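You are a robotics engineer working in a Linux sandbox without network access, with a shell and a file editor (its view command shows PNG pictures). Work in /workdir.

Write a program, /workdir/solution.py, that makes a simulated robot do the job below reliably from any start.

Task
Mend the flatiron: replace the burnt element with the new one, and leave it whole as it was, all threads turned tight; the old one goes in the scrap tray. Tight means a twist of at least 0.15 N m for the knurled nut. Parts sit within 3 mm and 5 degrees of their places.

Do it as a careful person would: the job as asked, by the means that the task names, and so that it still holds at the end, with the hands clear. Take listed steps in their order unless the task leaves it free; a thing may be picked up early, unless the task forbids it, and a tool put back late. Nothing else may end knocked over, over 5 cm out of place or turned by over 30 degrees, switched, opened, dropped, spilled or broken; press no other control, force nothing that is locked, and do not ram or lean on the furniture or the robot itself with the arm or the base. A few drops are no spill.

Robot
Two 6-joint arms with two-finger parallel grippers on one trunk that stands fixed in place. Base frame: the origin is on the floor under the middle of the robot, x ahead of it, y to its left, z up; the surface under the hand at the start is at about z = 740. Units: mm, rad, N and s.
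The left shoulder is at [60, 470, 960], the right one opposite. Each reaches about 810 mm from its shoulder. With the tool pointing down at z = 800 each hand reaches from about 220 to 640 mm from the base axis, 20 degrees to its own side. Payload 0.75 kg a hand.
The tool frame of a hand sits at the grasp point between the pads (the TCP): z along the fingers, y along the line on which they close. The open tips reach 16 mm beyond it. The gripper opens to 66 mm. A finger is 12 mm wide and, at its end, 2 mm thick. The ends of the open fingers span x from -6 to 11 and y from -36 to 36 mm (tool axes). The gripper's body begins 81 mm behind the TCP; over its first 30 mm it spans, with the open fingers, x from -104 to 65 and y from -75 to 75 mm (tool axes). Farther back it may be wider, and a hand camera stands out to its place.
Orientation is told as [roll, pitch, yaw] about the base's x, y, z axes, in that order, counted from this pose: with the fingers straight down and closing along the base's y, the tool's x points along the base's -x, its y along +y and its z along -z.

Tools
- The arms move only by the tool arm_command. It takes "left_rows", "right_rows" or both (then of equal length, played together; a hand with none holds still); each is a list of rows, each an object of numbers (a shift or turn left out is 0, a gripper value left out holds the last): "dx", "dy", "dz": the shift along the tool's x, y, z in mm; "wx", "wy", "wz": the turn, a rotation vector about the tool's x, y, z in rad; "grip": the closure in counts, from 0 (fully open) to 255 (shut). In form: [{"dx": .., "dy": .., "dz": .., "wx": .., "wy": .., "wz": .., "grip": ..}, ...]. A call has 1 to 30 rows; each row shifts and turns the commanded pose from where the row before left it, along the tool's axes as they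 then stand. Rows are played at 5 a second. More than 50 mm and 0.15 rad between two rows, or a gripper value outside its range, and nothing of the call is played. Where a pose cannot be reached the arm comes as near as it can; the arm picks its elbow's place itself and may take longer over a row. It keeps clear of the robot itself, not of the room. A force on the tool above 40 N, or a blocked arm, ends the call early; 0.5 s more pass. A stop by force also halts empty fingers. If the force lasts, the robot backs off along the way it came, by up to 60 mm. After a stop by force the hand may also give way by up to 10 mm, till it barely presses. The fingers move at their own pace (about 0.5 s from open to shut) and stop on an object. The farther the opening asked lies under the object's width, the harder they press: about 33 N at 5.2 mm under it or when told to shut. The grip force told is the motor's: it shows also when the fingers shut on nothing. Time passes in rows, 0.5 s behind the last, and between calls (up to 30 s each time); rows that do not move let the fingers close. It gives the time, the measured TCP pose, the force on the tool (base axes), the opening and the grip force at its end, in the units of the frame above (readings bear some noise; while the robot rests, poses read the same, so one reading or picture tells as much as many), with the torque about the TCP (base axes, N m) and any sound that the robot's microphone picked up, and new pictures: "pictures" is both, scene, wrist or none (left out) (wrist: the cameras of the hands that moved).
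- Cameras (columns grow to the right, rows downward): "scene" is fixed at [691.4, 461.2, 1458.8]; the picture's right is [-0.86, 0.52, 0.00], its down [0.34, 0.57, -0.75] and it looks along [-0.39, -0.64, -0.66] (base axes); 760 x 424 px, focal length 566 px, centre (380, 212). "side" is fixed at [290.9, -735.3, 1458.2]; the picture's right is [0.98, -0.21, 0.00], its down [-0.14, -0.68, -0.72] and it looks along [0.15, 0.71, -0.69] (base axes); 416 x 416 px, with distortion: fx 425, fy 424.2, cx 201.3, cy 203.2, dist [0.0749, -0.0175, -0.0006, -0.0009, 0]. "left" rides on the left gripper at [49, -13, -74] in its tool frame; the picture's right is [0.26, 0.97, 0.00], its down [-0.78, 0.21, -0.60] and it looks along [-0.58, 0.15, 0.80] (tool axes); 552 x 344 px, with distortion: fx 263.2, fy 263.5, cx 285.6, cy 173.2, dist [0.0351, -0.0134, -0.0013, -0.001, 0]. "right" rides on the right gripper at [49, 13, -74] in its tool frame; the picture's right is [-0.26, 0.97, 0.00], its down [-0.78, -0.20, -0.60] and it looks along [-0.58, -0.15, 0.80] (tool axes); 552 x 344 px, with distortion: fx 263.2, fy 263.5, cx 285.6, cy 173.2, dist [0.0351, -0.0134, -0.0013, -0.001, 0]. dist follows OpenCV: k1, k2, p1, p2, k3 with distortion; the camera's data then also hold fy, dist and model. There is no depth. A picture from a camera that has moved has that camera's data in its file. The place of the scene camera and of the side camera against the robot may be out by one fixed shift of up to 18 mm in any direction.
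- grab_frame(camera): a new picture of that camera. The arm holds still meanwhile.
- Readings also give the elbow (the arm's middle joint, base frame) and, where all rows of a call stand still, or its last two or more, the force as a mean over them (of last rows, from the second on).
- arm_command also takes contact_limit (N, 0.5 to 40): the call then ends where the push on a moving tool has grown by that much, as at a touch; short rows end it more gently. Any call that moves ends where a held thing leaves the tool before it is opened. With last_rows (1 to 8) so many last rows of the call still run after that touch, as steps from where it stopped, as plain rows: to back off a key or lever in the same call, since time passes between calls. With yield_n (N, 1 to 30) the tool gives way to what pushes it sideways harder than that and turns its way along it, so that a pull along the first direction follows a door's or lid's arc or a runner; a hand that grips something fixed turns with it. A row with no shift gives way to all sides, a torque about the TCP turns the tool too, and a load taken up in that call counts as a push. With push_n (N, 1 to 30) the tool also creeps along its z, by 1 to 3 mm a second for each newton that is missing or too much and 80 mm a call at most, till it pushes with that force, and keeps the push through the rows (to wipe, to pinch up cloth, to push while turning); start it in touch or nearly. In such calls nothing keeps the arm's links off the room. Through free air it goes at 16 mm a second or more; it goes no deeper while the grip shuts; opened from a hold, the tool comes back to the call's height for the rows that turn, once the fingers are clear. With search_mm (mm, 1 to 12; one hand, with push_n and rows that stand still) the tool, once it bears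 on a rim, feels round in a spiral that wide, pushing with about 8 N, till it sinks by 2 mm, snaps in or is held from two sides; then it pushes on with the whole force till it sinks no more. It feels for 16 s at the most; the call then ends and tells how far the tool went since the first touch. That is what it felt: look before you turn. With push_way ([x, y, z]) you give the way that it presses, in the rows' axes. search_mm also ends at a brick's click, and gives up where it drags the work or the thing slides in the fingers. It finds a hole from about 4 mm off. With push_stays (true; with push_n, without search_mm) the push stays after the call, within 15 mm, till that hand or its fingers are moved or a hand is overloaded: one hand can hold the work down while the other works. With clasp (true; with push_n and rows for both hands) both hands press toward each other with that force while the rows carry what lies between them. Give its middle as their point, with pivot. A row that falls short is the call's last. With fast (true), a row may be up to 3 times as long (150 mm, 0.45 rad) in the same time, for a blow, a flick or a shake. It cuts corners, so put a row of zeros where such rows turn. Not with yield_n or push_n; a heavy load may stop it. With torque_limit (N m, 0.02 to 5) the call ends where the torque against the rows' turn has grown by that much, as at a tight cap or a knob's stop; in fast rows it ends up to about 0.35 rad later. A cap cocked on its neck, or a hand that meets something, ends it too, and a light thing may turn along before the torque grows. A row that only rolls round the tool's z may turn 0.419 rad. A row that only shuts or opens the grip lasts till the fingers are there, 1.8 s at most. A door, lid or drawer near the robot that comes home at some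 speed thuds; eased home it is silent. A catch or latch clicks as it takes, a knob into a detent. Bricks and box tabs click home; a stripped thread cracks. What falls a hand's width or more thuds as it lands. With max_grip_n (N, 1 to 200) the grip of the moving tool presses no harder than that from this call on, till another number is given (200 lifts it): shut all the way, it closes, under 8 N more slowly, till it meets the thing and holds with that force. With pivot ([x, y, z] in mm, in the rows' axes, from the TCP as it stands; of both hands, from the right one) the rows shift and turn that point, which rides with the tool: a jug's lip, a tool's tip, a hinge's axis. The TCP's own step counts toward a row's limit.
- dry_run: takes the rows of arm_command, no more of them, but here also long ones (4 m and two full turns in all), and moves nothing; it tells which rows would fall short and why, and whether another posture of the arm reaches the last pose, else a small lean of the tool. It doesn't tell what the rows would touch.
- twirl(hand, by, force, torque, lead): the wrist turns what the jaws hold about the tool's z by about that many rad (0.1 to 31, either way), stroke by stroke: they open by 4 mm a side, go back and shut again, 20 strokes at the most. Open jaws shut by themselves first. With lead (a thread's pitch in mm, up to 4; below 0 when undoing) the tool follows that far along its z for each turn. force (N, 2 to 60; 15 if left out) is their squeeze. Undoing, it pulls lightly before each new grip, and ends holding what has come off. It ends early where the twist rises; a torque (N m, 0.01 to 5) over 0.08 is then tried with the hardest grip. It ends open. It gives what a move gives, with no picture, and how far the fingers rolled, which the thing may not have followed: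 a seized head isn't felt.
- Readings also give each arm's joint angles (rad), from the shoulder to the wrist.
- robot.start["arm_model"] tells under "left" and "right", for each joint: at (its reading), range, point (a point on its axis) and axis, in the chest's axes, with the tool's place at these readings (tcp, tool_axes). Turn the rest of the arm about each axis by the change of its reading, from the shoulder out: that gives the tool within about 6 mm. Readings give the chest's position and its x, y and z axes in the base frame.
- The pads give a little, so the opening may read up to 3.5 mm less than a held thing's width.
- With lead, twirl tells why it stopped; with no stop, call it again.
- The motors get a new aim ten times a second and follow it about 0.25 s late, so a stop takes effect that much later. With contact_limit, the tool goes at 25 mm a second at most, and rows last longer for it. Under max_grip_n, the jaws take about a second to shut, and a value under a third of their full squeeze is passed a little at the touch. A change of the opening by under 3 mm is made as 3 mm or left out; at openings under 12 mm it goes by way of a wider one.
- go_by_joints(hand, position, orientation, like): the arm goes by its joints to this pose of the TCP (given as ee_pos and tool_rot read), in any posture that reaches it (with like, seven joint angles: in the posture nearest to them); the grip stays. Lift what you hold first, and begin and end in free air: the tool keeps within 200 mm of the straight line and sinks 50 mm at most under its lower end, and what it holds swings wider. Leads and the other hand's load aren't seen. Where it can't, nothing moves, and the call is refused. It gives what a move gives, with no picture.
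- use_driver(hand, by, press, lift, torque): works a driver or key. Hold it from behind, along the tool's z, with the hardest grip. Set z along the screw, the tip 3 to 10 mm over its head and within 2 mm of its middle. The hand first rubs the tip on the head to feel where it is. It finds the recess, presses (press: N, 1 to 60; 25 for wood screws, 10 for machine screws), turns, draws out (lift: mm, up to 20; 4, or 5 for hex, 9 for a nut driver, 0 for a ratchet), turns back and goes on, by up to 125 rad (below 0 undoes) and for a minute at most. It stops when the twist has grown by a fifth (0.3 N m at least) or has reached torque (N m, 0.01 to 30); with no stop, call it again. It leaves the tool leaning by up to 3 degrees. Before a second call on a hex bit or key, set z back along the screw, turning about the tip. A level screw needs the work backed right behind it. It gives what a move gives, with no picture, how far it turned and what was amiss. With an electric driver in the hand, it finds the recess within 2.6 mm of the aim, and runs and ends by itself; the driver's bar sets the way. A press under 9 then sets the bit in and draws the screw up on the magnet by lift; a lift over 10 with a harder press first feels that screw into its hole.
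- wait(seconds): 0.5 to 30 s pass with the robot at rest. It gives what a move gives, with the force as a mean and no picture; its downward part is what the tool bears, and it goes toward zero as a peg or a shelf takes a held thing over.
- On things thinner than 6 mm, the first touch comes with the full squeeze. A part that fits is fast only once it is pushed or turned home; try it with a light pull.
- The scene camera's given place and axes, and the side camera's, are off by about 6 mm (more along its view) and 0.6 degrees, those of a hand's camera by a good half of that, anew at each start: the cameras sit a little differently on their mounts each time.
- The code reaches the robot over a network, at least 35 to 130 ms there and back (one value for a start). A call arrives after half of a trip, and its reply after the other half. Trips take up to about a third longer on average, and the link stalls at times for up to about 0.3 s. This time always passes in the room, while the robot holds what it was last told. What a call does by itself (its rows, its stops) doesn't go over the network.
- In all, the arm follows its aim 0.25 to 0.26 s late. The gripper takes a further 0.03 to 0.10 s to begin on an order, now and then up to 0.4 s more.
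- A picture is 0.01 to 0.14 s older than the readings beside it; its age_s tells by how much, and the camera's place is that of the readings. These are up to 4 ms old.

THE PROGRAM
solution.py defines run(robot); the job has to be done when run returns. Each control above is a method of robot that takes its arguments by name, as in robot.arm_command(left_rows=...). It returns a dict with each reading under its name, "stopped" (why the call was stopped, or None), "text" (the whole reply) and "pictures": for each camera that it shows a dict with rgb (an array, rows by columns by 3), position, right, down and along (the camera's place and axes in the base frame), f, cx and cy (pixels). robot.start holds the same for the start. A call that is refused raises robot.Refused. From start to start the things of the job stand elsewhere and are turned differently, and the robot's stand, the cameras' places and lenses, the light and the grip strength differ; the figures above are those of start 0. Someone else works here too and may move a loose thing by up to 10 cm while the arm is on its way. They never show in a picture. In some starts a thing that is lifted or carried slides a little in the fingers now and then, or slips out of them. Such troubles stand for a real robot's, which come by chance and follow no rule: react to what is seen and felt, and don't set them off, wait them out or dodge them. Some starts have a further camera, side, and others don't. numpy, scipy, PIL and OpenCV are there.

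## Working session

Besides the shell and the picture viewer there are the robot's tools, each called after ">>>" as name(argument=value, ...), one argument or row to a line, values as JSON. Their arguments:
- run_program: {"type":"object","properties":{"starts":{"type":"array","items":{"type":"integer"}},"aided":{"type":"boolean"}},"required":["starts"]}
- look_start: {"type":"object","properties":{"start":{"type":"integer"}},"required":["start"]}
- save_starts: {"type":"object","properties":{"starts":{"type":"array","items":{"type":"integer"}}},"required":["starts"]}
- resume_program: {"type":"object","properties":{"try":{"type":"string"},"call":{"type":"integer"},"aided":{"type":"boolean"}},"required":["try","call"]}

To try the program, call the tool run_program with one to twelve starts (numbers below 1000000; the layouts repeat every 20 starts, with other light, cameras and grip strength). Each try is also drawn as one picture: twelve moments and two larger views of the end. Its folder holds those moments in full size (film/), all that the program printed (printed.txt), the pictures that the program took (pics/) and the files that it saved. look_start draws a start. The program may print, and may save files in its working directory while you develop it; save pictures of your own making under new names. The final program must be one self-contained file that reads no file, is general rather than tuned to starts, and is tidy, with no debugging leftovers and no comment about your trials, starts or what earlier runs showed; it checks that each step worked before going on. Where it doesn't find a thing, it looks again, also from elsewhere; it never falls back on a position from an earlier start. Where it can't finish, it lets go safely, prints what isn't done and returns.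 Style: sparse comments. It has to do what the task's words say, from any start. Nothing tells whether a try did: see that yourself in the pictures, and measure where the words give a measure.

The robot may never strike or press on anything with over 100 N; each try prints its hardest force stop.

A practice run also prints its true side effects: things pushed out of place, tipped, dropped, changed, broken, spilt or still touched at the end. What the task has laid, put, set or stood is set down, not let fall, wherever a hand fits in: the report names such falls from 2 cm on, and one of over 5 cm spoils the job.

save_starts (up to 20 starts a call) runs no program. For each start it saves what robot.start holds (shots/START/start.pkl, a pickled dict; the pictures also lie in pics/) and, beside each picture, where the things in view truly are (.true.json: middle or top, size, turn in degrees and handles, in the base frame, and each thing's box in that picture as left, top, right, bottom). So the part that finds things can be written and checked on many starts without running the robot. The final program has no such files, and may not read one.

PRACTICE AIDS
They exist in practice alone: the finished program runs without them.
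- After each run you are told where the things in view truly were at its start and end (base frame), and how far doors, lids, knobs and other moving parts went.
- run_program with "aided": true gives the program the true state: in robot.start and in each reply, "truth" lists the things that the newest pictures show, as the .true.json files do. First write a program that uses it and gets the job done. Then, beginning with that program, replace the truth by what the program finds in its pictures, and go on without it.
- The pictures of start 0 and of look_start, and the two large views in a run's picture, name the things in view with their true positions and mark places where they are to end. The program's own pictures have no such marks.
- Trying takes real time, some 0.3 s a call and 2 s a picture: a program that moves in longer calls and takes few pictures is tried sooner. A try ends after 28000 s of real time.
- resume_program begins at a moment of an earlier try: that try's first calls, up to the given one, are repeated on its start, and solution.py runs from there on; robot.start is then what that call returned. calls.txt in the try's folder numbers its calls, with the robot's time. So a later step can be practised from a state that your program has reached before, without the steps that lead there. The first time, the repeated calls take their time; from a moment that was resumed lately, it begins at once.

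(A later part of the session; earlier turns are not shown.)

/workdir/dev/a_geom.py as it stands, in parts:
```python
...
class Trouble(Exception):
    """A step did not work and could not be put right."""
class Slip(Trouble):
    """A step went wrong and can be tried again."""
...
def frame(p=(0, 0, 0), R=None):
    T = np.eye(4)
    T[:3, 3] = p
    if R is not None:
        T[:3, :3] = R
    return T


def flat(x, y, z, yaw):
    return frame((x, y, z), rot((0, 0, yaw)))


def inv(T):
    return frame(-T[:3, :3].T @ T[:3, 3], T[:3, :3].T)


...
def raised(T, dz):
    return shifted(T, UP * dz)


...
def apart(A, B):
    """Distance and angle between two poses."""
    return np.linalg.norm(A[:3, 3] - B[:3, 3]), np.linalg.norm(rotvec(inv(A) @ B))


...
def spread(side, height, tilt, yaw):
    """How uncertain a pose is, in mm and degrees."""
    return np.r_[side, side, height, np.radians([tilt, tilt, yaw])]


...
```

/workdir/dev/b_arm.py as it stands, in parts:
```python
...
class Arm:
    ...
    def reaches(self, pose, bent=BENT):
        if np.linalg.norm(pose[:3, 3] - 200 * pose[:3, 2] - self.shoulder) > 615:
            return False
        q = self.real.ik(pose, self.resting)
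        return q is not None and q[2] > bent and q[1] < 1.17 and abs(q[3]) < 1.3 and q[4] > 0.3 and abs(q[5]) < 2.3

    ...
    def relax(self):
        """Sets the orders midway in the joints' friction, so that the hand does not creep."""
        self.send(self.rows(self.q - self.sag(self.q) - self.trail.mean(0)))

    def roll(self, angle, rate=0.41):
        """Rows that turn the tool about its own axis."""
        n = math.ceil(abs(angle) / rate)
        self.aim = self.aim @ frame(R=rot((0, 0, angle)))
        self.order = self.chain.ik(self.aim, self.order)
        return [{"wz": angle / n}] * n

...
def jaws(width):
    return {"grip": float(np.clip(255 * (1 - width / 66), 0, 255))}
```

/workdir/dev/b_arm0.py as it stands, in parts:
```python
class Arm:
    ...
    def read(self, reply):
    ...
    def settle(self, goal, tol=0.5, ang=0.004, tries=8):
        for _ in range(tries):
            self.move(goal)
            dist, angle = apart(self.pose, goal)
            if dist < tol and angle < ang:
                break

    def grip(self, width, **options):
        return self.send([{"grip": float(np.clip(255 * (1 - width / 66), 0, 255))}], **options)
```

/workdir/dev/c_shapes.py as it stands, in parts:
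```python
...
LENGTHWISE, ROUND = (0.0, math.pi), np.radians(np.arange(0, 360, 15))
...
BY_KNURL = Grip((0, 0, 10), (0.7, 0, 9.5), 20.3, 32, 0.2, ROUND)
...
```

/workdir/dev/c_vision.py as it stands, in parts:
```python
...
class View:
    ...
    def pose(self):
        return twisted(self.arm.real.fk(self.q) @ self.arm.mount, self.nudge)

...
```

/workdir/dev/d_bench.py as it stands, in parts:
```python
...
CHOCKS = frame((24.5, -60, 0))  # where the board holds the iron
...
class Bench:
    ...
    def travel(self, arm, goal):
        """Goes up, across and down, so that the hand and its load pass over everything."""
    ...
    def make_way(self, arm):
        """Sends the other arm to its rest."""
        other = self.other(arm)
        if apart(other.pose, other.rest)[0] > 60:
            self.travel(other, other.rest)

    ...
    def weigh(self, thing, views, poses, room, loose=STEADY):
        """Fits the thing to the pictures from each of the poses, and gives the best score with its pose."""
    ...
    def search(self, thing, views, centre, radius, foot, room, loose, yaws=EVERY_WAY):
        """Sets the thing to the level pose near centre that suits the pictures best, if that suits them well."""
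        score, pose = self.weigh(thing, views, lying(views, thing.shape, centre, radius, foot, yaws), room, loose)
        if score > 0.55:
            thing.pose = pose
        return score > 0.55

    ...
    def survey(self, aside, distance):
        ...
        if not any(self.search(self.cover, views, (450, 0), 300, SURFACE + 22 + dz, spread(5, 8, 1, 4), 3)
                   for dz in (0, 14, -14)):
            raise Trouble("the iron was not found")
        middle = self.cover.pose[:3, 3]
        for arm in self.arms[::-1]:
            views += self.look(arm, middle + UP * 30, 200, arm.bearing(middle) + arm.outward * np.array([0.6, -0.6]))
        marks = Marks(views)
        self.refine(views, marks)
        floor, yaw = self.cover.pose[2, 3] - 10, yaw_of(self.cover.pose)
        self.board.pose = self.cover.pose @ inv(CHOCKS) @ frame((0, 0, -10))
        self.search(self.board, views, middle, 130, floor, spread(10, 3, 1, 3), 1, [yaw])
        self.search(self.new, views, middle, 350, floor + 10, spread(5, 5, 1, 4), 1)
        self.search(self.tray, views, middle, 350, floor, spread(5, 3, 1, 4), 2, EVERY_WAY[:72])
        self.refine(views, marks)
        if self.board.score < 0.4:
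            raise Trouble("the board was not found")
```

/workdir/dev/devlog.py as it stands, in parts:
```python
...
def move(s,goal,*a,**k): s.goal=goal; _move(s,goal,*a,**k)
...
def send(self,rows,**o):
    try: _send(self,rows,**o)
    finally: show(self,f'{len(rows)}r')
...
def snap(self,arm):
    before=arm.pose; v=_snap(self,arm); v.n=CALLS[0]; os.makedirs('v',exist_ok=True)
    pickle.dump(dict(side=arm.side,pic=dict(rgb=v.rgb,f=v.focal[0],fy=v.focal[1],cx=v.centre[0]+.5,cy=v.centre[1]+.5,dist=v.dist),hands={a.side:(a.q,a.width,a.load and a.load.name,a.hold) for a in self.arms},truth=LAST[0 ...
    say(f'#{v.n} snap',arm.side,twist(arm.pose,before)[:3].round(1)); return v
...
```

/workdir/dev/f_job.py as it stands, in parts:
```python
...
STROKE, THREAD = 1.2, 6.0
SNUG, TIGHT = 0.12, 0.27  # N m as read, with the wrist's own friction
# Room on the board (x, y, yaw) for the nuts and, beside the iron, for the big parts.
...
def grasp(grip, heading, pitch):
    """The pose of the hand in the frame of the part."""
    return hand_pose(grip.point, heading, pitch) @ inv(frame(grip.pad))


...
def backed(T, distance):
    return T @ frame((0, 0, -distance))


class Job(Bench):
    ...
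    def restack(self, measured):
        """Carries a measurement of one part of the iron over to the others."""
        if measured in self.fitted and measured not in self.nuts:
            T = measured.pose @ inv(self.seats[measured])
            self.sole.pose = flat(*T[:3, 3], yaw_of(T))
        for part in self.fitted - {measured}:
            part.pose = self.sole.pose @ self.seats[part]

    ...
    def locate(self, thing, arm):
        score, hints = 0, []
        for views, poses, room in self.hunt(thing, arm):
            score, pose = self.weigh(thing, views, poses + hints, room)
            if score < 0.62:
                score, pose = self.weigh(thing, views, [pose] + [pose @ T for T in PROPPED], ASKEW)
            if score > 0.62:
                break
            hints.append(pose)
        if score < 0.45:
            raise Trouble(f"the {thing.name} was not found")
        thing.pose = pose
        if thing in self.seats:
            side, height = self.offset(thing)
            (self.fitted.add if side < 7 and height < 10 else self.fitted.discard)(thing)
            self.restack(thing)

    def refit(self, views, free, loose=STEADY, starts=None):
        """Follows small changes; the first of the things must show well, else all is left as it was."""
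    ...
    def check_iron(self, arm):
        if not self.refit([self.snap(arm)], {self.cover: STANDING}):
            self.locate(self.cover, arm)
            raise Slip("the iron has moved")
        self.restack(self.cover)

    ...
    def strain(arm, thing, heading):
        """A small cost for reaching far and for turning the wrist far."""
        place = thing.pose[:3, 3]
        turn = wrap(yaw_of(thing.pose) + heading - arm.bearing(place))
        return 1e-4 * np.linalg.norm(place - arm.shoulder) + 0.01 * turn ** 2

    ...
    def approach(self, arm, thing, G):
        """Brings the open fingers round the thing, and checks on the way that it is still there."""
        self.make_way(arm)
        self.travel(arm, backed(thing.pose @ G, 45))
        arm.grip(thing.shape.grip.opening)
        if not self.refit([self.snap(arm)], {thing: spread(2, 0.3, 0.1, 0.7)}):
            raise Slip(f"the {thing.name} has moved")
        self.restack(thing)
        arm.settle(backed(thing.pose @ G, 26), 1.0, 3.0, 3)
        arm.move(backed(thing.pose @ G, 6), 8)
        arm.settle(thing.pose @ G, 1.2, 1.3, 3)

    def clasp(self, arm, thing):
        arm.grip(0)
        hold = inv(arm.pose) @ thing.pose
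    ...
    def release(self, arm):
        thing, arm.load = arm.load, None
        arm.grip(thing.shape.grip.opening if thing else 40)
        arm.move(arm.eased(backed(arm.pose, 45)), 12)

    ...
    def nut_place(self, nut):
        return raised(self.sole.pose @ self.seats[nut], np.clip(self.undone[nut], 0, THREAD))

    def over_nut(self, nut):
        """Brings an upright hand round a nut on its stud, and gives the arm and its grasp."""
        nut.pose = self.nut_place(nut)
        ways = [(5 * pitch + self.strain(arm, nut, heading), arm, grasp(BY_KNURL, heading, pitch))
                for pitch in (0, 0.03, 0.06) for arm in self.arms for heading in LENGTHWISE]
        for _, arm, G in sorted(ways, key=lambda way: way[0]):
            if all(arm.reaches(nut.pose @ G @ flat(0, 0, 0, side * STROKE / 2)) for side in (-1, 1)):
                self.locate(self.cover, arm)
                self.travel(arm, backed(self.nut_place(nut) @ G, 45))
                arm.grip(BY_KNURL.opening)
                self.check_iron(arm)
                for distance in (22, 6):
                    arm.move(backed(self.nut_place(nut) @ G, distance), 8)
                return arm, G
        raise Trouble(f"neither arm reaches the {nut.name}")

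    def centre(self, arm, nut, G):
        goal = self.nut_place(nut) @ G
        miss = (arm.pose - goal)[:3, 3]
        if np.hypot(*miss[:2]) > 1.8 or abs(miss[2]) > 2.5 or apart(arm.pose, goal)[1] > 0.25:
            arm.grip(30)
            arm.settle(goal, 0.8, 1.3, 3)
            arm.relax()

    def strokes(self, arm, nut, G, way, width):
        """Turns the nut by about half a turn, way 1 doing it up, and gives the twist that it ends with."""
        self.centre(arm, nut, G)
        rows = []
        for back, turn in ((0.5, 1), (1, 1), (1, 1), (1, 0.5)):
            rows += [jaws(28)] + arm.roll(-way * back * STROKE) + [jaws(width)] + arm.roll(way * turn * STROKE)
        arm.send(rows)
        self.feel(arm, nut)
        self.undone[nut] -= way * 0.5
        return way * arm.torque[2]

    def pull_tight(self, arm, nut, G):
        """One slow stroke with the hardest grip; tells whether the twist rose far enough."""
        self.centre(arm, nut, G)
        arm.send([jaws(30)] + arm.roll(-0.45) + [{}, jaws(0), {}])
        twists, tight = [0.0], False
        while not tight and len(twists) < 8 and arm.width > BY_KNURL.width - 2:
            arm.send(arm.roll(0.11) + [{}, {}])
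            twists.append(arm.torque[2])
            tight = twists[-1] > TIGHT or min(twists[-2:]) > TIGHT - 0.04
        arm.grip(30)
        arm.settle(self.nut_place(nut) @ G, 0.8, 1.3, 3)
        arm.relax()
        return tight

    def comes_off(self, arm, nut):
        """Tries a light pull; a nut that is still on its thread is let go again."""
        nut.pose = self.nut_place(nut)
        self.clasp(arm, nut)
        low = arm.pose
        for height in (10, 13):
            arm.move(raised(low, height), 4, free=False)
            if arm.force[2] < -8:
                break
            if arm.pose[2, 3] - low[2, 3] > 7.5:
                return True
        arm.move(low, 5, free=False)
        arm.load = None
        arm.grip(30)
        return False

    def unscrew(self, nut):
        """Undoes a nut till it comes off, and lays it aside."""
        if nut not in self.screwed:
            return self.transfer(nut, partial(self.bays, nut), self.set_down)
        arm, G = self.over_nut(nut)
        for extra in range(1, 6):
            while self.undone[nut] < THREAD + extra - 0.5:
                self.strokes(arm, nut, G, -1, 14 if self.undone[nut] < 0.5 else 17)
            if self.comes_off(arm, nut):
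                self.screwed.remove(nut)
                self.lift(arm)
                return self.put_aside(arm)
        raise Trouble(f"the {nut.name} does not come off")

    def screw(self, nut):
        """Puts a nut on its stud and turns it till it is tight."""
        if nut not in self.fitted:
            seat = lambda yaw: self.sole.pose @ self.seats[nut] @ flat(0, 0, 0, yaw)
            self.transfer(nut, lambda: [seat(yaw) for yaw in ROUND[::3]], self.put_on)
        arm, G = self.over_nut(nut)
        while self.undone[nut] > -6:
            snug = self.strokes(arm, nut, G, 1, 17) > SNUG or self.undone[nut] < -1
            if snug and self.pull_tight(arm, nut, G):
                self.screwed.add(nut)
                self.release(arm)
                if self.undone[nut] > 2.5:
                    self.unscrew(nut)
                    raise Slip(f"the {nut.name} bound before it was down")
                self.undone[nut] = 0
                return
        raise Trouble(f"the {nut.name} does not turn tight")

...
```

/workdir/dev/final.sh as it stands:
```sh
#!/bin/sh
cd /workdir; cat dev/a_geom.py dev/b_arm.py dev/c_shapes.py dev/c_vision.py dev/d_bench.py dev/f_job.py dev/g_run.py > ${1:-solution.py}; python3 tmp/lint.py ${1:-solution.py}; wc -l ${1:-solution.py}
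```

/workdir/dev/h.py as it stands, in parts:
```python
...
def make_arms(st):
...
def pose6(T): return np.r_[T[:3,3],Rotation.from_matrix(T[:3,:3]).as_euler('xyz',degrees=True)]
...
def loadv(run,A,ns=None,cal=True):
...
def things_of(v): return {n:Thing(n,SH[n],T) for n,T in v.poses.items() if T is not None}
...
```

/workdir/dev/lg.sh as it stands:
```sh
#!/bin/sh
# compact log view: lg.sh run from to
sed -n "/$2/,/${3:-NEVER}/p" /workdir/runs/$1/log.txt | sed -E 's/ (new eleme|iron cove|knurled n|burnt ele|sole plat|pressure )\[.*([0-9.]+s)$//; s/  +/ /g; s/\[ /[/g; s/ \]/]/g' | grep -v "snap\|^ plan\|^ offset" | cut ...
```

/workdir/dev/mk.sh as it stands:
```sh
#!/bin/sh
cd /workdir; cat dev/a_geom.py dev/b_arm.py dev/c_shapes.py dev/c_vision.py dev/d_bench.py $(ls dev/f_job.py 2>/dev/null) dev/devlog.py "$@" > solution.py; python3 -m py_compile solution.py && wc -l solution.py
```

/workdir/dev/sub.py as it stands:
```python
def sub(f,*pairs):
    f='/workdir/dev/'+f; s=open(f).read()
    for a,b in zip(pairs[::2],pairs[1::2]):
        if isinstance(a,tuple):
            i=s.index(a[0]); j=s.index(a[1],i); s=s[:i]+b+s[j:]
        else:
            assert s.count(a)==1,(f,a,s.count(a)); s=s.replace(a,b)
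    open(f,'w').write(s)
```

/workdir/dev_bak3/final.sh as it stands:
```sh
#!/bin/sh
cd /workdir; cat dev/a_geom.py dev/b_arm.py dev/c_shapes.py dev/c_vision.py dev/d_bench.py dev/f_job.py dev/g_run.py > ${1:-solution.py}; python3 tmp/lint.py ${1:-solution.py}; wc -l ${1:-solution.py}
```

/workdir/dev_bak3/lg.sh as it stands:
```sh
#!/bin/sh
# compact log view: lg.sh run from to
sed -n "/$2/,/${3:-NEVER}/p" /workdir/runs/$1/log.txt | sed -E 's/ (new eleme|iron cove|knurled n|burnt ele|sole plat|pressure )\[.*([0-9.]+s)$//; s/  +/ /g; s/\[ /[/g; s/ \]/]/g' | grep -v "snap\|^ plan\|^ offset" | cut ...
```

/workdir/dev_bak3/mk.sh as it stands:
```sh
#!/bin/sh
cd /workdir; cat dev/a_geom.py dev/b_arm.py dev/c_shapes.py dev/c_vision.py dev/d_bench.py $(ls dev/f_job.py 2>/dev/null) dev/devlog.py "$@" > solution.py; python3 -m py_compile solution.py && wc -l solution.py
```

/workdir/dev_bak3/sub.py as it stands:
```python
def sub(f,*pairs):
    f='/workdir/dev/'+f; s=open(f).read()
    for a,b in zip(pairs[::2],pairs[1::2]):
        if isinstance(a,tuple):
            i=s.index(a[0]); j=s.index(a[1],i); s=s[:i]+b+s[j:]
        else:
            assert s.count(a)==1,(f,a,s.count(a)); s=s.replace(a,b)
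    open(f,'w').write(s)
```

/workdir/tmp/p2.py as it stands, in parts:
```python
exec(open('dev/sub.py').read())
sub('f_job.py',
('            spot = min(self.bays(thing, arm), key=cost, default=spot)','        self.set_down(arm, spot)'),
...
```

```bash
cd /workdir && cat > tmp/p.py <<'EOF'
exec(open('dev/sub.py').read())
sub('d_bench.py',('        floor, yaw = self.cover.pose[2, 3] - 10','        self.search(self.new'),'''        floor = self.cover.pose[2, 3] - 10
        self.board.pose = self.weigh(self.board, views, [raised(self.cover.pose, -10) @ inv(CHOCKS)],
                                     spread(10, 3, 1, 3), 1)[1]
''')
EOF
python3 tmp/p.py
grep -n "stopped\|force on\|pull_tight" runs/028_start301/log.txt | cut -c1-220; W=150 dev/lg.sh 028_start301 "==== step 10" | grep -B22 -A3 "pull_tight" | cut -c1-135 | tail -75
```

```text
435:#253 2140s t=576.3 13r l p [354.5 143.6 854.9] e [  1.3 128.    1.3] [0.2 0.2 0.3] F [-0.8  2.2  0.2] T [-0.1  -0.06 -0.01] w 0.0 25.9 stopped in row 6 (left hand): the held thing left the tool; the commanded pose is
945:  pull_tight True 33.3s
1066:  pull_tight False 62.6s
1077:#717 4920s t=1471.2 3r l p [355.3  59.6 815.8] e [1.8 4.6 0.9] [0.7 0.3 2. ] F [-0.7 -0.9  5.9] T [-0.05 -0.05 -0.03] w 17.8 33.7 stopped in row 3 (left hand): the force on the tool passed its limit at 40 N (the rea
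1111:  pull_tight True 45.1s
#606 4150s t=1223.9 30r r p [353.1 -101.8 815.2] e [0.1 -2.8 0.5] [-0.6 0.1 0.7] F [-3.7 -5.8 0.2] T [0.06 -0.15 0.12] w 20.5 16.3 
 strokes 0.12 undone -1.0 lag6 -0.9 [([360.0, -101.0, 802.0], 135.0), ([406.0, 114.0, 760.0], -61.0)] 50.8s
#607 4153s t=1224.9 1r r p [352.3 -101.1 815.] e [-0.7 -2.1 0.3] [-0.3 0.4 0.2] F [-0.3 -0.1 -0.3] T [-0.13 0.07 0.01] w 30.5 0.0 
#608 4154s t=1225.8 2r r p [352.9 -98.9 815.3] e [-0.1 0.1 0.6] [0.1 0. 0.1] F [-2.4 -2.8 1.] T [-0.09 0.04 0.02] w 30.5 0.0 
#609 4155s t=1226.6 1r r p [352.9 -98.9 815.3] e [-0.1 0.1 0.6] [0.1 0. 0.1] F [0.2 0. -0.3] T [0.06 -0.14 0.03] w 30.5 0.0 
#610 4188s t=1236.0 30r r p [353.7 -102.4 814.9] e [0.7 -3.4 0.2] [-0.4 0.2 0.6] F [-3.8 -7.1 0.9] T [0.05 -0.14 0.1] w 20.5 15.5 
 strokes 0.1 undone -1.5 lag6 -1.0 [([361.0, -101.0, 802.0], 134.0), ([406.0, 115.0, 760.0], -61.0)] 37.6s
#611 4191s t=1236.9 1r r p [353.6 -100.3 814.9] e [0.6 -1.3 0.2] [0. 0.1 0.1] F [-0.4 -0.8 -0.9] T [-0.13 0.09 0.] w 30.2 0.1 
#612 4192s t=1238.0 2r r p [354.7 -97.9 815.6] e [1.7 1.1 0.9] [0.2 -0.1 0.2] F [-2.4 -3.7 0.9] T [0.13 -0.06 0.02] w 30.2 0.1 
#613 4194s t=1238.9 2r r p [352.5 -99.3 813.4] e [-0.4 -0.4 -1.3] [-0.1 0.1 -0.2] F [4.4 5.1 -1.8] T [-0.14 0.02 0.05] w 30.2 0.0 
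#614 4195s t=1239.7 1r r p [352. -98.8 813.2] e [-0.9 0.2 -1.5] [0. 0.2 -0.2] F [0.9 0.7 -1.] T [-0.02 -0.08 0.02] w 30.2 0.1 
#615 4202s t=1242.0 6r r p [352.5 -99. 813.3] e [-0.5 -0. -1.4] [0.1 0.1 25.2] F [0.2 -1.1 0.] T [0.08 -0.19 -0.03] w 19.6 32.9 
#616 4208s t=1243.2 3r r p [352.6 -99. 813.3] e [-0.3 -0.1 -1.4] [0. 0. 20.6] F [1.5 1.8 -0.1] T [-0.04 0.09 0.21] w 19.2 33.3 
#617 4215s t=1244.3 3r r p [352.8 -99.3 813.3] e [-0.2 -0.3 -1.4] [-0.2 -0.1 15.5] F [-1.5 -2.6 -0.7] T [0.17 0.02 0.38] w 19.5 32.3 
#618 4218s t=1245.3 1r r p [352.3 -98.9 813.3] e [-0.7 0. -1.4] [-0.1 -0. 13.1] F [-0.4 -1.8 -0.8] T [0.02 0. 0.04] w 30.5 0.0 
#619 4220s t=1246.6 4r r p [352.6 -98.4 814.2] e [-0.4 0.5 -0.5] [-0. -0.1 -0.2] F [1.4 0. -2.] T [0.06 -0.02 0.01] w 30.5 0.0 
#620 4221s t=1247.4 1r r p [352.3 -98.2 814.1] e [-0.6 0.7 -0.6] [0.1 0. -0.3] F [-1.2 -1.3 0.3] T [0.09 -0.12 0.01] w 30.5 0.1 
 pull_tight True 33.3s
#621 4222s t=1248.4 1r r p [352.3 -98.2 814.1] e [-0.6 0.7 -0.6] [0.1 0. -0.4] F [0.8 0.4 -0.7] T [-0.07 0.12 -0.01] w 40.5 0.0 
#622 4224s t=1249.9 5r r p [352.7 -97.6 857.8] e [0.3 0.7 -1.3] [0. -0.1 0.] F [1.2 1.4 -3.] T [0.11 -0.08 -0.02] w 40.5 0.1 
 release 2.4s
--
#688 4661s t=1413.4 2r l p [352.3 54.8 814.] e [-1.2 -0.2 -1.9] [0.2 0.1 0.] F [-0.4 1. 1.1] T [0.03 0.08 -0.01] w 29.9 0.0 
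#689 4662s t=1414.4 2r l p [353. 54.3 814.8] e [-0.5 -0.7 -1.1] [-0.1 -0. 0.] F [4. -6.7 -1.5] T [0.06 0.05 0.03] w 29.9 0.0 
#690 4663s t=1415.4 2r l p [353.4 54.4 815.7] e [-0.1 -0.6 -0.2] [-0.1 -0. 0.] F [3.5 -4.6 -2.6] T [-0.09 -0.03 0.03] w 29.9 0.0 
#691 4665s t=1416.2 1r l p [353.7 54. 815.7] e [0.2 -1. -0.2] [-0.2 -0.1 0.] F [1.2 -2.1 -1.4] T [-0.01 0.01 0.02] w 29.9 0.0 
#692 4718s t=1425.6 30r l p [353.3 53.9 816.9] e [-0.3 -1.1 1.] [0. 0. 0.6] F [-0.8 -0.1 -0.2] T [0.1 0.08 -0.01] w 20.7 15.8 
 strokes -0.01 undone 0.5 lag6 0.6 [([360.0, -101.0, 802.0], 133.0), ([360.0, 54.0, 802.0], -78.0)] 60.2s
#693 4766s t=1435.5 30r l p [355.1 56.6 816.9] e [1.5 1.6 1.1] [0.2 0.1 1.5] F [0.6 2. 0.2] T [0.04 0.05 0.15] w 20.1 13.2 
 strokes 0.15 undone 0.0 lag6 1.2 [([359.0, -103.0, 802.0], 131.0), ([362.0, 52.0, 802.0], -144.0)] 47.7s
#694 4770s t=1436.5 1r l p [354. 55.2 816.9] e [0.5 0.2 1.] [0. -0. 0.1] F [1.1 -0.3 -1.2] T [0.11 0.09 0.02] w 30.1 0.1 
#695 4771s t=1437.5 2r l p [352.9 54.9 814.8] e [-0.6 -0.1 -0.] [-0.2 0.2 -0.2] F [-1. 0.8 0.] T [-0.04 -0.13 -0.04] w 30.1 0.0 
#696 4772s t=1438.2 1r l p [352.3 56. 815.1] e [-1.2 1. 0.3] [0. 0.4 -0.2] F [-1. 2.3 -1.] T [0.01 0.02 0.02] w 30.1 0.1 
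#697 4780s t=1440.5 6r l p [353.9 56.3 815.3] e [0.4 1.3 0.4] [0.1 0.1 25.4] F [1.7 -1.1 0.] T [0.07 0.01 -0.02] w 19.6 33.2 
#698 4789s t=1441.7 3r l p [354. 56.9 815.3] e [0.4 1.9 0.4] [0.2 0.2 20.4] F [-2.2 2.7 0.2] T [-0.03 -0.16 0.14] w 19.2 32.8 
#699 4797s t=1442.9 3r l p [354.3 56.8 815.3] e [0.7 1.8 0.4] [0.2 0.2 14.5] F [-0.9 0.6 0.4] T [0.07 -0.15 0.2] w 19.2 33.0 
#700 4804s t=1444.1 3r l p [354.4 57.2 815.4] e [0.8 2.2 0.6] [0.3 0.2 8.8] F [1.2 -1.8 -0.4] T [0.05 0.15 0.23] w 19.2 33.4 
#701 4812s t=1445.2 3r l p [355. 58.1 815.2] e [1.5 3.1 0.4] [0.1 0.3 2.3] F [-1.4 3. 0.] T [-0.09 -0.17 0.24] w 18.9 32.9 
#702 4820s t=1446.4 3r l p [356.6 59.5 815.7] e [3.1 4.5 0.8] [0.4 0.1 -5.3] F [-0.5 4.4 3.8] T [-0.08 0.03 -0.03] w 17.1 33.1 
#703 4823s t=1447.3 1r l p [353.3 54.3 816.1] e [-0.2 -0.7 1.3] [-0.3 0. -5.9] F [-0.9 0.1 -1.4] T [-0.04 -0.13 -0.02] w 30.1 0.0 
#704 4825s t=1448.5 3r l p [353.2 54.1 815.5] e [-0.3 -0.9 0.6] [-0.1 0.1 0.2] F [-3.8 4.7 -0.2] T [-0.15 -0.05 0.01] w 30.1 0.1 
#705 4826s t=1449.5 2r l p [353.3 53.9 815.] e [-0.2 -1.1 0.2] [-0.2 0.1 0.] F [-0.5 1.1 0.8] T [0.05 0.04 0.02] w 30.1 0.1 
#706 4828s t=1450.4 2r l p [353.8 55. 814.1] e [0.2 -0. -0.7] [0.1 -0. 0.] F [-0.9 0.5 0.6] T [-0.07 -0.04 -0.01] w 30.1 0.2 
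#707 4829s t=1451.2 1r l p [353.8 55.7 814.1] e [0.3 0.7 -0.7] [0.4 -0. -0.1] F [-1.1 1.7 0.2] T [-0.03 -0.09 -0.03] w 30.1 0.0 
 pull_tight False 62.6s
#708 4874s t=1460.8 30r l p [355.4 59.7 814.1] e [1.8 4.7 -0.7] [1. 0.3 1.6] F [0.2 2.3 4.4] T [0.16 0.11 0.14] w 18.4 6.9 
 strokes 0.14 undone -0.5 lag6 1.2 [([359.0, -104.0, 802.0], 132.0), ([362.0, 51.0, 802.0], -149.0)] 45.6s
#709 4877s t=1461.5 1r l p [354.2 57.1 814.1] e [0.7 2.1 -0.7] [0.4 0.1 0.2] F [0.8 -0.6 -0.1] T [0.1 0.05 -0.01] w 30.4 0.2 
--
#724 4936s t=1482.3 14r l p [343.7 24.8 895.6] e [0.9 -0.7 1.7] [-0.4 -0.1 0.2] F [4.1 -4.1 -0.2] T [-0.07 -0.05 0.03] w 65.8 0.1 
 search cover [723, 725] True [353.36 -25. 763.39 0.15 -0.15 -91.66] 0.88 moved [0.8 -3.3 0.] 2.0s
#726 4943s t=1485.4 2r l p [356.6 54. 885.] e [1. 2.4 0.3] [0.2 -0.4 0.3] F [5.2 -6.8 -1.] T [0.07 0.1 0.] w 65.8 0.1 
#727 4944s t=1486.4 2r l p [357. 51.2 860.3] e [1.4 -0.4 0.4] [-0.2 -0.3 -0.1] F [-0.7 1.7 0.7] T [0. -0.08 -0.03] w 65.8 0.0 
#728 4946s t=1487.7 1r l p [355.2 52.6 857.9] e [-0.4 1. -2.] [0.4 0.3 -0.] F [-4.2 5. -0.4] T [-0.06 -0.13 0.] w 31.8 0.1 
 refit [729] True cover 0.90/150 [-0.02 0.23 9.76 0.13 -0.08 0.12]
#730 4949s t=1489.3 4r l p [356.9 50.4 838.7] e [1.2 -1.3 2.1] [0. 0.1 -0.1] F [0. -0.1 1.2] T [0.06 0.07 -0.01] w 31.8 0.1 
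#731 4951s t=1490.6 4r l p [355.4 52.3 821.3] e [-0.3 0.6 0.6] [0.2 0.2 -0.1] F [-0.1 0.2 1.7] T [0.09 0.03 -0.01] w 31.8 0.0 
#732 4952s t=1491.4 1r l p [355.4 52.3 821.3] e [-0.3 0.6 0.6] [0.2 0.2 -0.1] F [0.4 -0.9 1.9] T [0.1 0.05 0.01] w 31.8 0.1 
#733 4953s t=1492.4 2r l p [356.3 51. 815.7] e [0.6 -0.6 1.] [-0. 0. -0.2] F [1. -0.5 1.2] T [0.08 0.02 -0.01] w 31.8 0.0 
#734 4954s t=1493.3 2r l p [356. 51.2 815.1] e [0.3 -0.4 0.4] [-0.2 -0.1 -0.2] F [0.3 -1.5 0.6] T [0.08 0.09 0.01] w 31.8 0.1 
#735 4956s t=1494.3 1r l p [356. 51. 814.9] e [0.3 -0.6 0.2] [-0.2 -0.1 -0.2] F [1.7 -2.8 -0.9] T [0.07 0.07 0.01] w 31.8 0.0 
#736 4998s t=1504.0 30r l p [355.3 53. 814.1] e [-0.4 1.3 -0.5] [0.2 0.1 1.3] F [-3.3 3.3 0.2] T [-0.01 -0.02 0.2] w 20.1 16.3 
 strokes 0.2 undone -1.0 lag6 1.6 [([360.0, -105.0, 802.0], 132.0), ([362.0, 50.0, 802.0], -150.0)] 47.4s
#737 5009s t=1506.5 6r l p [355.3 51.4 814.8] e [-0.4 -0.3 0.1] [-0.2 0. 25.6] F [-0.9 0.5 -0.2] T [0.13 -0.09 -0.03] w 20.7 32.6 
#738 5016s t=1507.6 3r l p [355.5 51.1 814.6] e [-0.2 -0.6 -0.] [-0.3 0. 20.2] F [1.5 0.4 0.6] T [0.03 -0.04 0.1] w 20.4 32.8 
#739 5023s t=1508.8 3r l p [355.5 51.3 814.7] e [-0.2 -0.4 0.] [-0.2 -0. 13.6] F [0.7 -2.2 1.5] T [0.18 -0.04 0.06] w 19.5 32.7 
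#740 5031s t=1510.0 3r l p [355.4 51.3 814.6] e [-0.3 -0.4 0.] [-0.2 0.1 8.7] F [-0.3 -0.2 0.3] T [0.02 -0.01 0.21] w 19.2 33.3 
#741 5038s t=1511.1 3r l p [355.4 51.7 814.7] e [-0.3 0. 0.1] [-0.3 0.2 3.1] F [-1.3 0.6 0.] T [-0.03 -0.23 0.37] w 19.5 32.7 
#742 5041s t=1512.1 1r l p [355.5 51.9 814.7] e [-0.2 0.2 0.] [-0.1 0.1 0.8] F [-1.1 1.2 0.] T [-0.11 -0.06 0.04] w 30.5 0.0 
#743 5042s t=1513.0 2r l p [355.4 51.9 814.8] e [-0.3 0.2 0.1] [-0. 0.1 -0.] F [-0.8 2.6 -0.6] T [0.01 -0.01 -0.01] w 30.5 0.2 
#744 5043s t=1513.8 1r l p [355.1 52.3 814.8] e [-0.6 0.6 0.1] [0. 0.1 0.1] F [-1.3 1.9 -1.9] T [-0.08 -0.03 0.01] w 30.5 0.1 
 pull_tight True 45.1s
#745 5044s t=1514.8 1r l p [354.7 51.9 814.6] e [-1. 0.3 -0.] [-0.1 0.3 0.1] F [-0.1 -1.1 -1.2] T [0.08 0.01 -0.03] w 40.5 0.0 
#746 5047s t=1516.3 5r l p [354.9 51.3 858.8] e [-0. -0.7 -0.8] [-0.1 -0.1 0.4] F [0.6 0.1 -2.6] T [-0.09 -0.06 0.02] w 40.5 0.2 
 release 3.5s
```

```bash
cd /workdir && for r in runs/028_start* runs/027_start*; do sed -n '/==== step 10/,$p' $r/log.txt | grep -E "^  (strokes|pull_tight)|==== step 11" | awk -v r=${r##*start} 'BEGIN{printf r": "} /strokes/{ if ($4<=2) printf "%s(%s) ",$2,$6; if($4==0.0) printf "[0] "} /pull_tight/{printf "PT%s ",substr($2,1,1)} /step/{printf "\n     "} END{print ""}'; done | grep -v ": $"
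```

```text
243: -0.01(-1.0) 0.06(-0.8) 0.01(-0.8) 0.07(-1.1) 0.17(-2.0) [0] PTT 
     0.05(0.6) 0.02(0.4) 0.0(0.1) 0.02(0.3) 0.22(1.4) [0] PTT 
247: 0.04(-0.6) 0.02(-0.7) 0.03(-0.4) 0.19(-2.2) PTT 
     0.05(0.8) 0.07(0.6) 0.02(0.3) 0.01(0.4) 0.15(1.2) [0] PTT 
252: -0.01(-0.5) -0.01(-0.5) 0.04(-0.7) -0.01(-0.7) 0.12(-0.9) [0] 0.26(-1.6) PTT 
     0.05(-0.3) 0.06(-0.6) 0.03(-0.3) 0.04(-0.5) 0.29(-2.2) [0] PTT 
254: 0.0(-0.5) 0.05(-0.2) 0.04(-0.2) 0.04(-0.5) 0.12(-0.3) [0] 0.18(-1.5) PTT 
     0.01(-0.1) 0.03(-0.3) 0.03(-0.5) 0.05(-0.4) 0.24(-1.7) [0] PTT 
300: -0.03(-0.3) 0.06(-0.4) 0.02(-0.2) -0.01(-0.2) 0.25(-2.0) [0] PTT 
     0.05(-0.8) 0.05(-0.6) 0.06(-0.4) 0.03(-0.5) 0.24(-1.7) [0] PTT 
301: 0.01(-0.7) 0.05(-0.9) -0.01(-0.4) 0.12(-0.9) 0.1(-1.1) [0] 0.11(-1.2) 0.12(-0.9) 0.1(-1.0) PTT 
     0.05(0.4) 0.02(0.3) 0.05(0.2) -0.01(0.6) 0.15(1.2) [0] PTF 0.14(1.2) 0.2(1.6) PTT 
307: 0.01(-0.4) 0.0(-0.1) 0.0(-0.8) 0.04(-0.6) 0.19(-1.3) [0] PTT 
     -0.01(0.5) -0.01(0.5) 0.04(0.6) 0.05(0.9) 0.07(0.8) [0] 0.12(1.0) 0.04(0.9) 0.18(1.6) PTT 
312: 0.02(-0.1) 0.07(-0.6) 0.03(-0.7) 0.02(-0.7) 0.26(-1.9) [0] PTT 
     0.04(-0.3) 0.03(-0.4) 0.04(-0.3) 0.03(-0.1) 0.19(-1.6) [0] PTT 
314: 0.0(-0.4) 0.05(-0.7) 0.04(-0.6) 0.11(-1.3) 0.04(-0.8) [0] 0.11(-0.6) 0.1(-0.8) 0.12(-1.2) PTT 
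     0.04(-0.4) 0.01(-0.7) -0.01(-0.4) 0.04(-0.5) 0.27(-1.7) [0] PTT 
226: 0.0(-0.8) 0.02(-0.6) -0.02(-0.5) 0.02(-0.1) 0.14(-0.8) [0] PTT 
     0.01(0.2) -0.05(0.3) -0.02(0.2) 0.02(0.4) 0.25(1.6) [0] PTT 
240: 0.01(-0.1) 0.01(0.2) 0.0(0.1) 0.02(0.1) 0.15(-0.7) [0] PTT 
     0.02(0.1) 0.06(0.1) 0.06(-0.2) 0.15(-1.1) PTT 
242: 0.05(-0.6) 0.01(-0.4) 0.08(-0.6) 0.09(-0.6) 0.11(-0.8) [0] 0.23(-1.7) PTT 
     0.0(0.2) 0.06(0.2) 0.04(0.7) 0.3(2.0) PTT 
249: 0.03(-0.8) 0.01(-0.4) 0.06(-0.8) 0.06(-0.5) 0.16(-0.8) [0] PTT 
     -0.01(0.3) 0.0(0.5) -0.02(0.6) 0.06(0.5) 0.18(1.6) [0] 0.17(1.5) 0.1(1.1) 0.09(0.9) PTT 
255: 0.01(-0.8) 0.04(-0.7) 0.03(-0.6) 0.05(-0.8) 0.01(-0.7) [0] 0.03(-0.8) 0.14(-1.2) PTT 
     0.05(-0.4) 0.03(-0.5) 0.0(-0.4) 0.06(-0.6) 0.21(-1.5) [0] PTT 
256: 0.01(-0.6) 0.0(-0.6) 0.0(-0.4) 0.03(-0.5) 0.1(-1.0) [0] 0.14(-0.8) PTT 
     
259: 0.04(-0.4) 0.0(-0.7) 0.03(-0.7) 0.05(-0.6) 0.14(-1.4) [0] PTF 0.13(-1.1) PTT 
     0.05(0.4) 0.03(0.4) -0.02(0.5) 0.01(0.6) 0.24(1.7) [0] PTT 
```

```bash
cd /workdir && cat > tmp/p.py <<'EOF'
exec(open('dev/sub.py').read())
sub('f_job.py','SNUG, TIGHT = 0.12, 0.27','SNUG, TIGHT = 0.085, 0.27',
('    def over_nut(','    def strokes('),'''    def over_nut(self, nut):
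        """Brings an upright hand round a nut on its stud, and gives the arm and its grasp."""
        nut.pose = self.nut_place(nut)
        ways = [(5 * pitch + self.strain(arm, nut, heading), arm, grasp(BY_KNURL, heading, pitch))
                for pitch in (0, 0.03, 0.06) for arm in self.arms for heading in LENGTHWISE]
        for _, arm, G in sorted(ways, key=lambda way: way[0]):
            if all(arm.reaches(nut.pose @ G @ flat(0, 0, 0, side * STROKE / 2)) for side in (-1, 1)):
                self.locate(self.cover, arm)
                self.travel(arm, backed(self.nut_place(nut) @ G, 45))
                self.descend(arm, nut, G)
                return arm, G
        raise Trouble(f"neither arm reaches the {nut.name}")

    def descend(self, arm, nut, G):
        arm.grip(BY_KNURL.opening)
        self.check_iron(arm)
        for distance in (22, 6):
            arm.move(backed(self.nut_place(nut) @ G, distance), 8)
        self.centre(arm, nut, G)

    def centre(self, arm, nut, G):
        arm.settle(self.nut_place(nut) @ G, 0.8, 1.3, 3)
        arm.relax()

''',
'''        self.centre(arm, nut, G)
        rows = []
''','''        miss = (arm.pose - self.nut_place(nut) @ G)[:3, 3]
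        if np.hypot(*miss[:2]) > 1.8 or abs(miss[2]) > 2.5:
            arm.grip(30)
            self.centre(arm, nut, G)
        rows = []
''',
('    def pull_tight(','    def comes_off('),'''    def pull_tight(self, arm, nut, G):
        """One slow stroke with the hardest grip and the middle of the pads; tells whether the twist rose enough."""
        self.release(arm)
        self.descend(arm, nut, G @ frame((-2, 0, 0)))
        arm.send(arm.roll(-0.45) + [{}, jaws(0), {}])
        twists, tight = [0.0], False
        while not tight and len(twists) < 8 and arm.width > BY_KNURL.width - 2:
            arm.send(arm.roll(0.11) + [{}, {}])
            twists.append(arm.torque[2])
            tight = twists[-1] > TIGHT or min(twists[-2:]) > TIGHT - 0.04
        arm.grip(30)
        self.centre(arm, nut, G)
        return tight

''',
'self.undone[nut] < -1\n','self.undone[nut] < 0\n',
('        self.make_way(arm)\n        self.travel(arm, backed(thing.pose @ G, 45))','        self.restack(thing)\n        arm.settle(backed'),
'''        self.make_way(arm)
        self.travel(arm, backed(thing.pose @ G, 45))
        arm.grip(thing.shape.grip.opening)
        if not self.refit([self.snap(arm)], {thing: spread(2, 0.3, 0.1, 0.7)}):
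            before = thing.pose
            self.locate(thing, arm)
            if apart(before, thing.pose) @ np.r_[1, 50] > 4:
                raise Slip(f"the {thing.name} has moved")
            self.make_way(arm)
            self.travel(arm, backed(thing.pose @ G, 45))
            arm.grip(thing.shape.grip.opening)
''')
EOF
python3 tmp/p.py; cat > tmp/s12.py <<'EOF'
exec(open('/workdir/dev/h.py').read())
class J(Job):
    def __init__(s,S,V,A): s.S=S; s.board=S['board']; s.sole=S['sole']; s.nuts=[S['front nut'],S['rear nut']]; s.V=V; s.arms=list(A.values()); s.seats={}
    scene=property(lambda s:[t for n,t in s.S.items() if n!='board'])
    def look(s,arm,p,d,h): out,s.V=s.V[:len(h)],s.V[len(h):]; return out
    def weigh(s,t,v,*a):
        r=Job.weigh(s,t,v,*a); print('  ',len(v),round(r[0],2),pose6(r[1])); return r
for run,ns,name in (('028_start305',(258,260,262,264,266,270,272,274),'burnt element'),('028_start256',(219,221,223,225,227,231,233,235),'pressure plate')):
    A=make_arms(int(run[-3:])); V=loadv(run,A,ns); S=things_of(V[0]); t=S[name]; print(name,pose6(t.pose),[(x['centre'],x['yaw'],x['tilt']) for x in V[0].truth if x['name']==name]); J(S,V,A).locate(t,V[0].arm)
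EOF
python3 tmp/s12.py
```

```text
burnt element [ 559.91  -85.93  751.09    0.01    0.01 -138.48] [([555.0, -96.0, 767.0], -139.0, 3)]
   2 0.51 [ 558.72  -85.81  751.1    -0.31   -0.3  -137.8 ]
   2 0.79 [ 557.85  -86.09  753.99   -2.97   -1.86 -138.66]
pressure plate [ 510.72 -141.2   752.99    0.01   -0.   -139.07] [([509.0, -146.0, 767.0], -139.0, 3)]
   2 0.53 [ 511.06 -140.44  753.49   -0.18   -0.08 -138.56]
   2 0.71 [ 511.34 -140.15  754.72   -2.99   -1.38 -138.63]
```

```bash
cd /workdir && dev/final.sh tmp/final.py && dev/mk.sh dev/full.py && cat dev/full.py
```

```text
undefined set()
attrs set()
once ['run']
long []
1679 tmp/final.py
1760 solution.py
def run(robot): play(Job(Counted(robot)))
```

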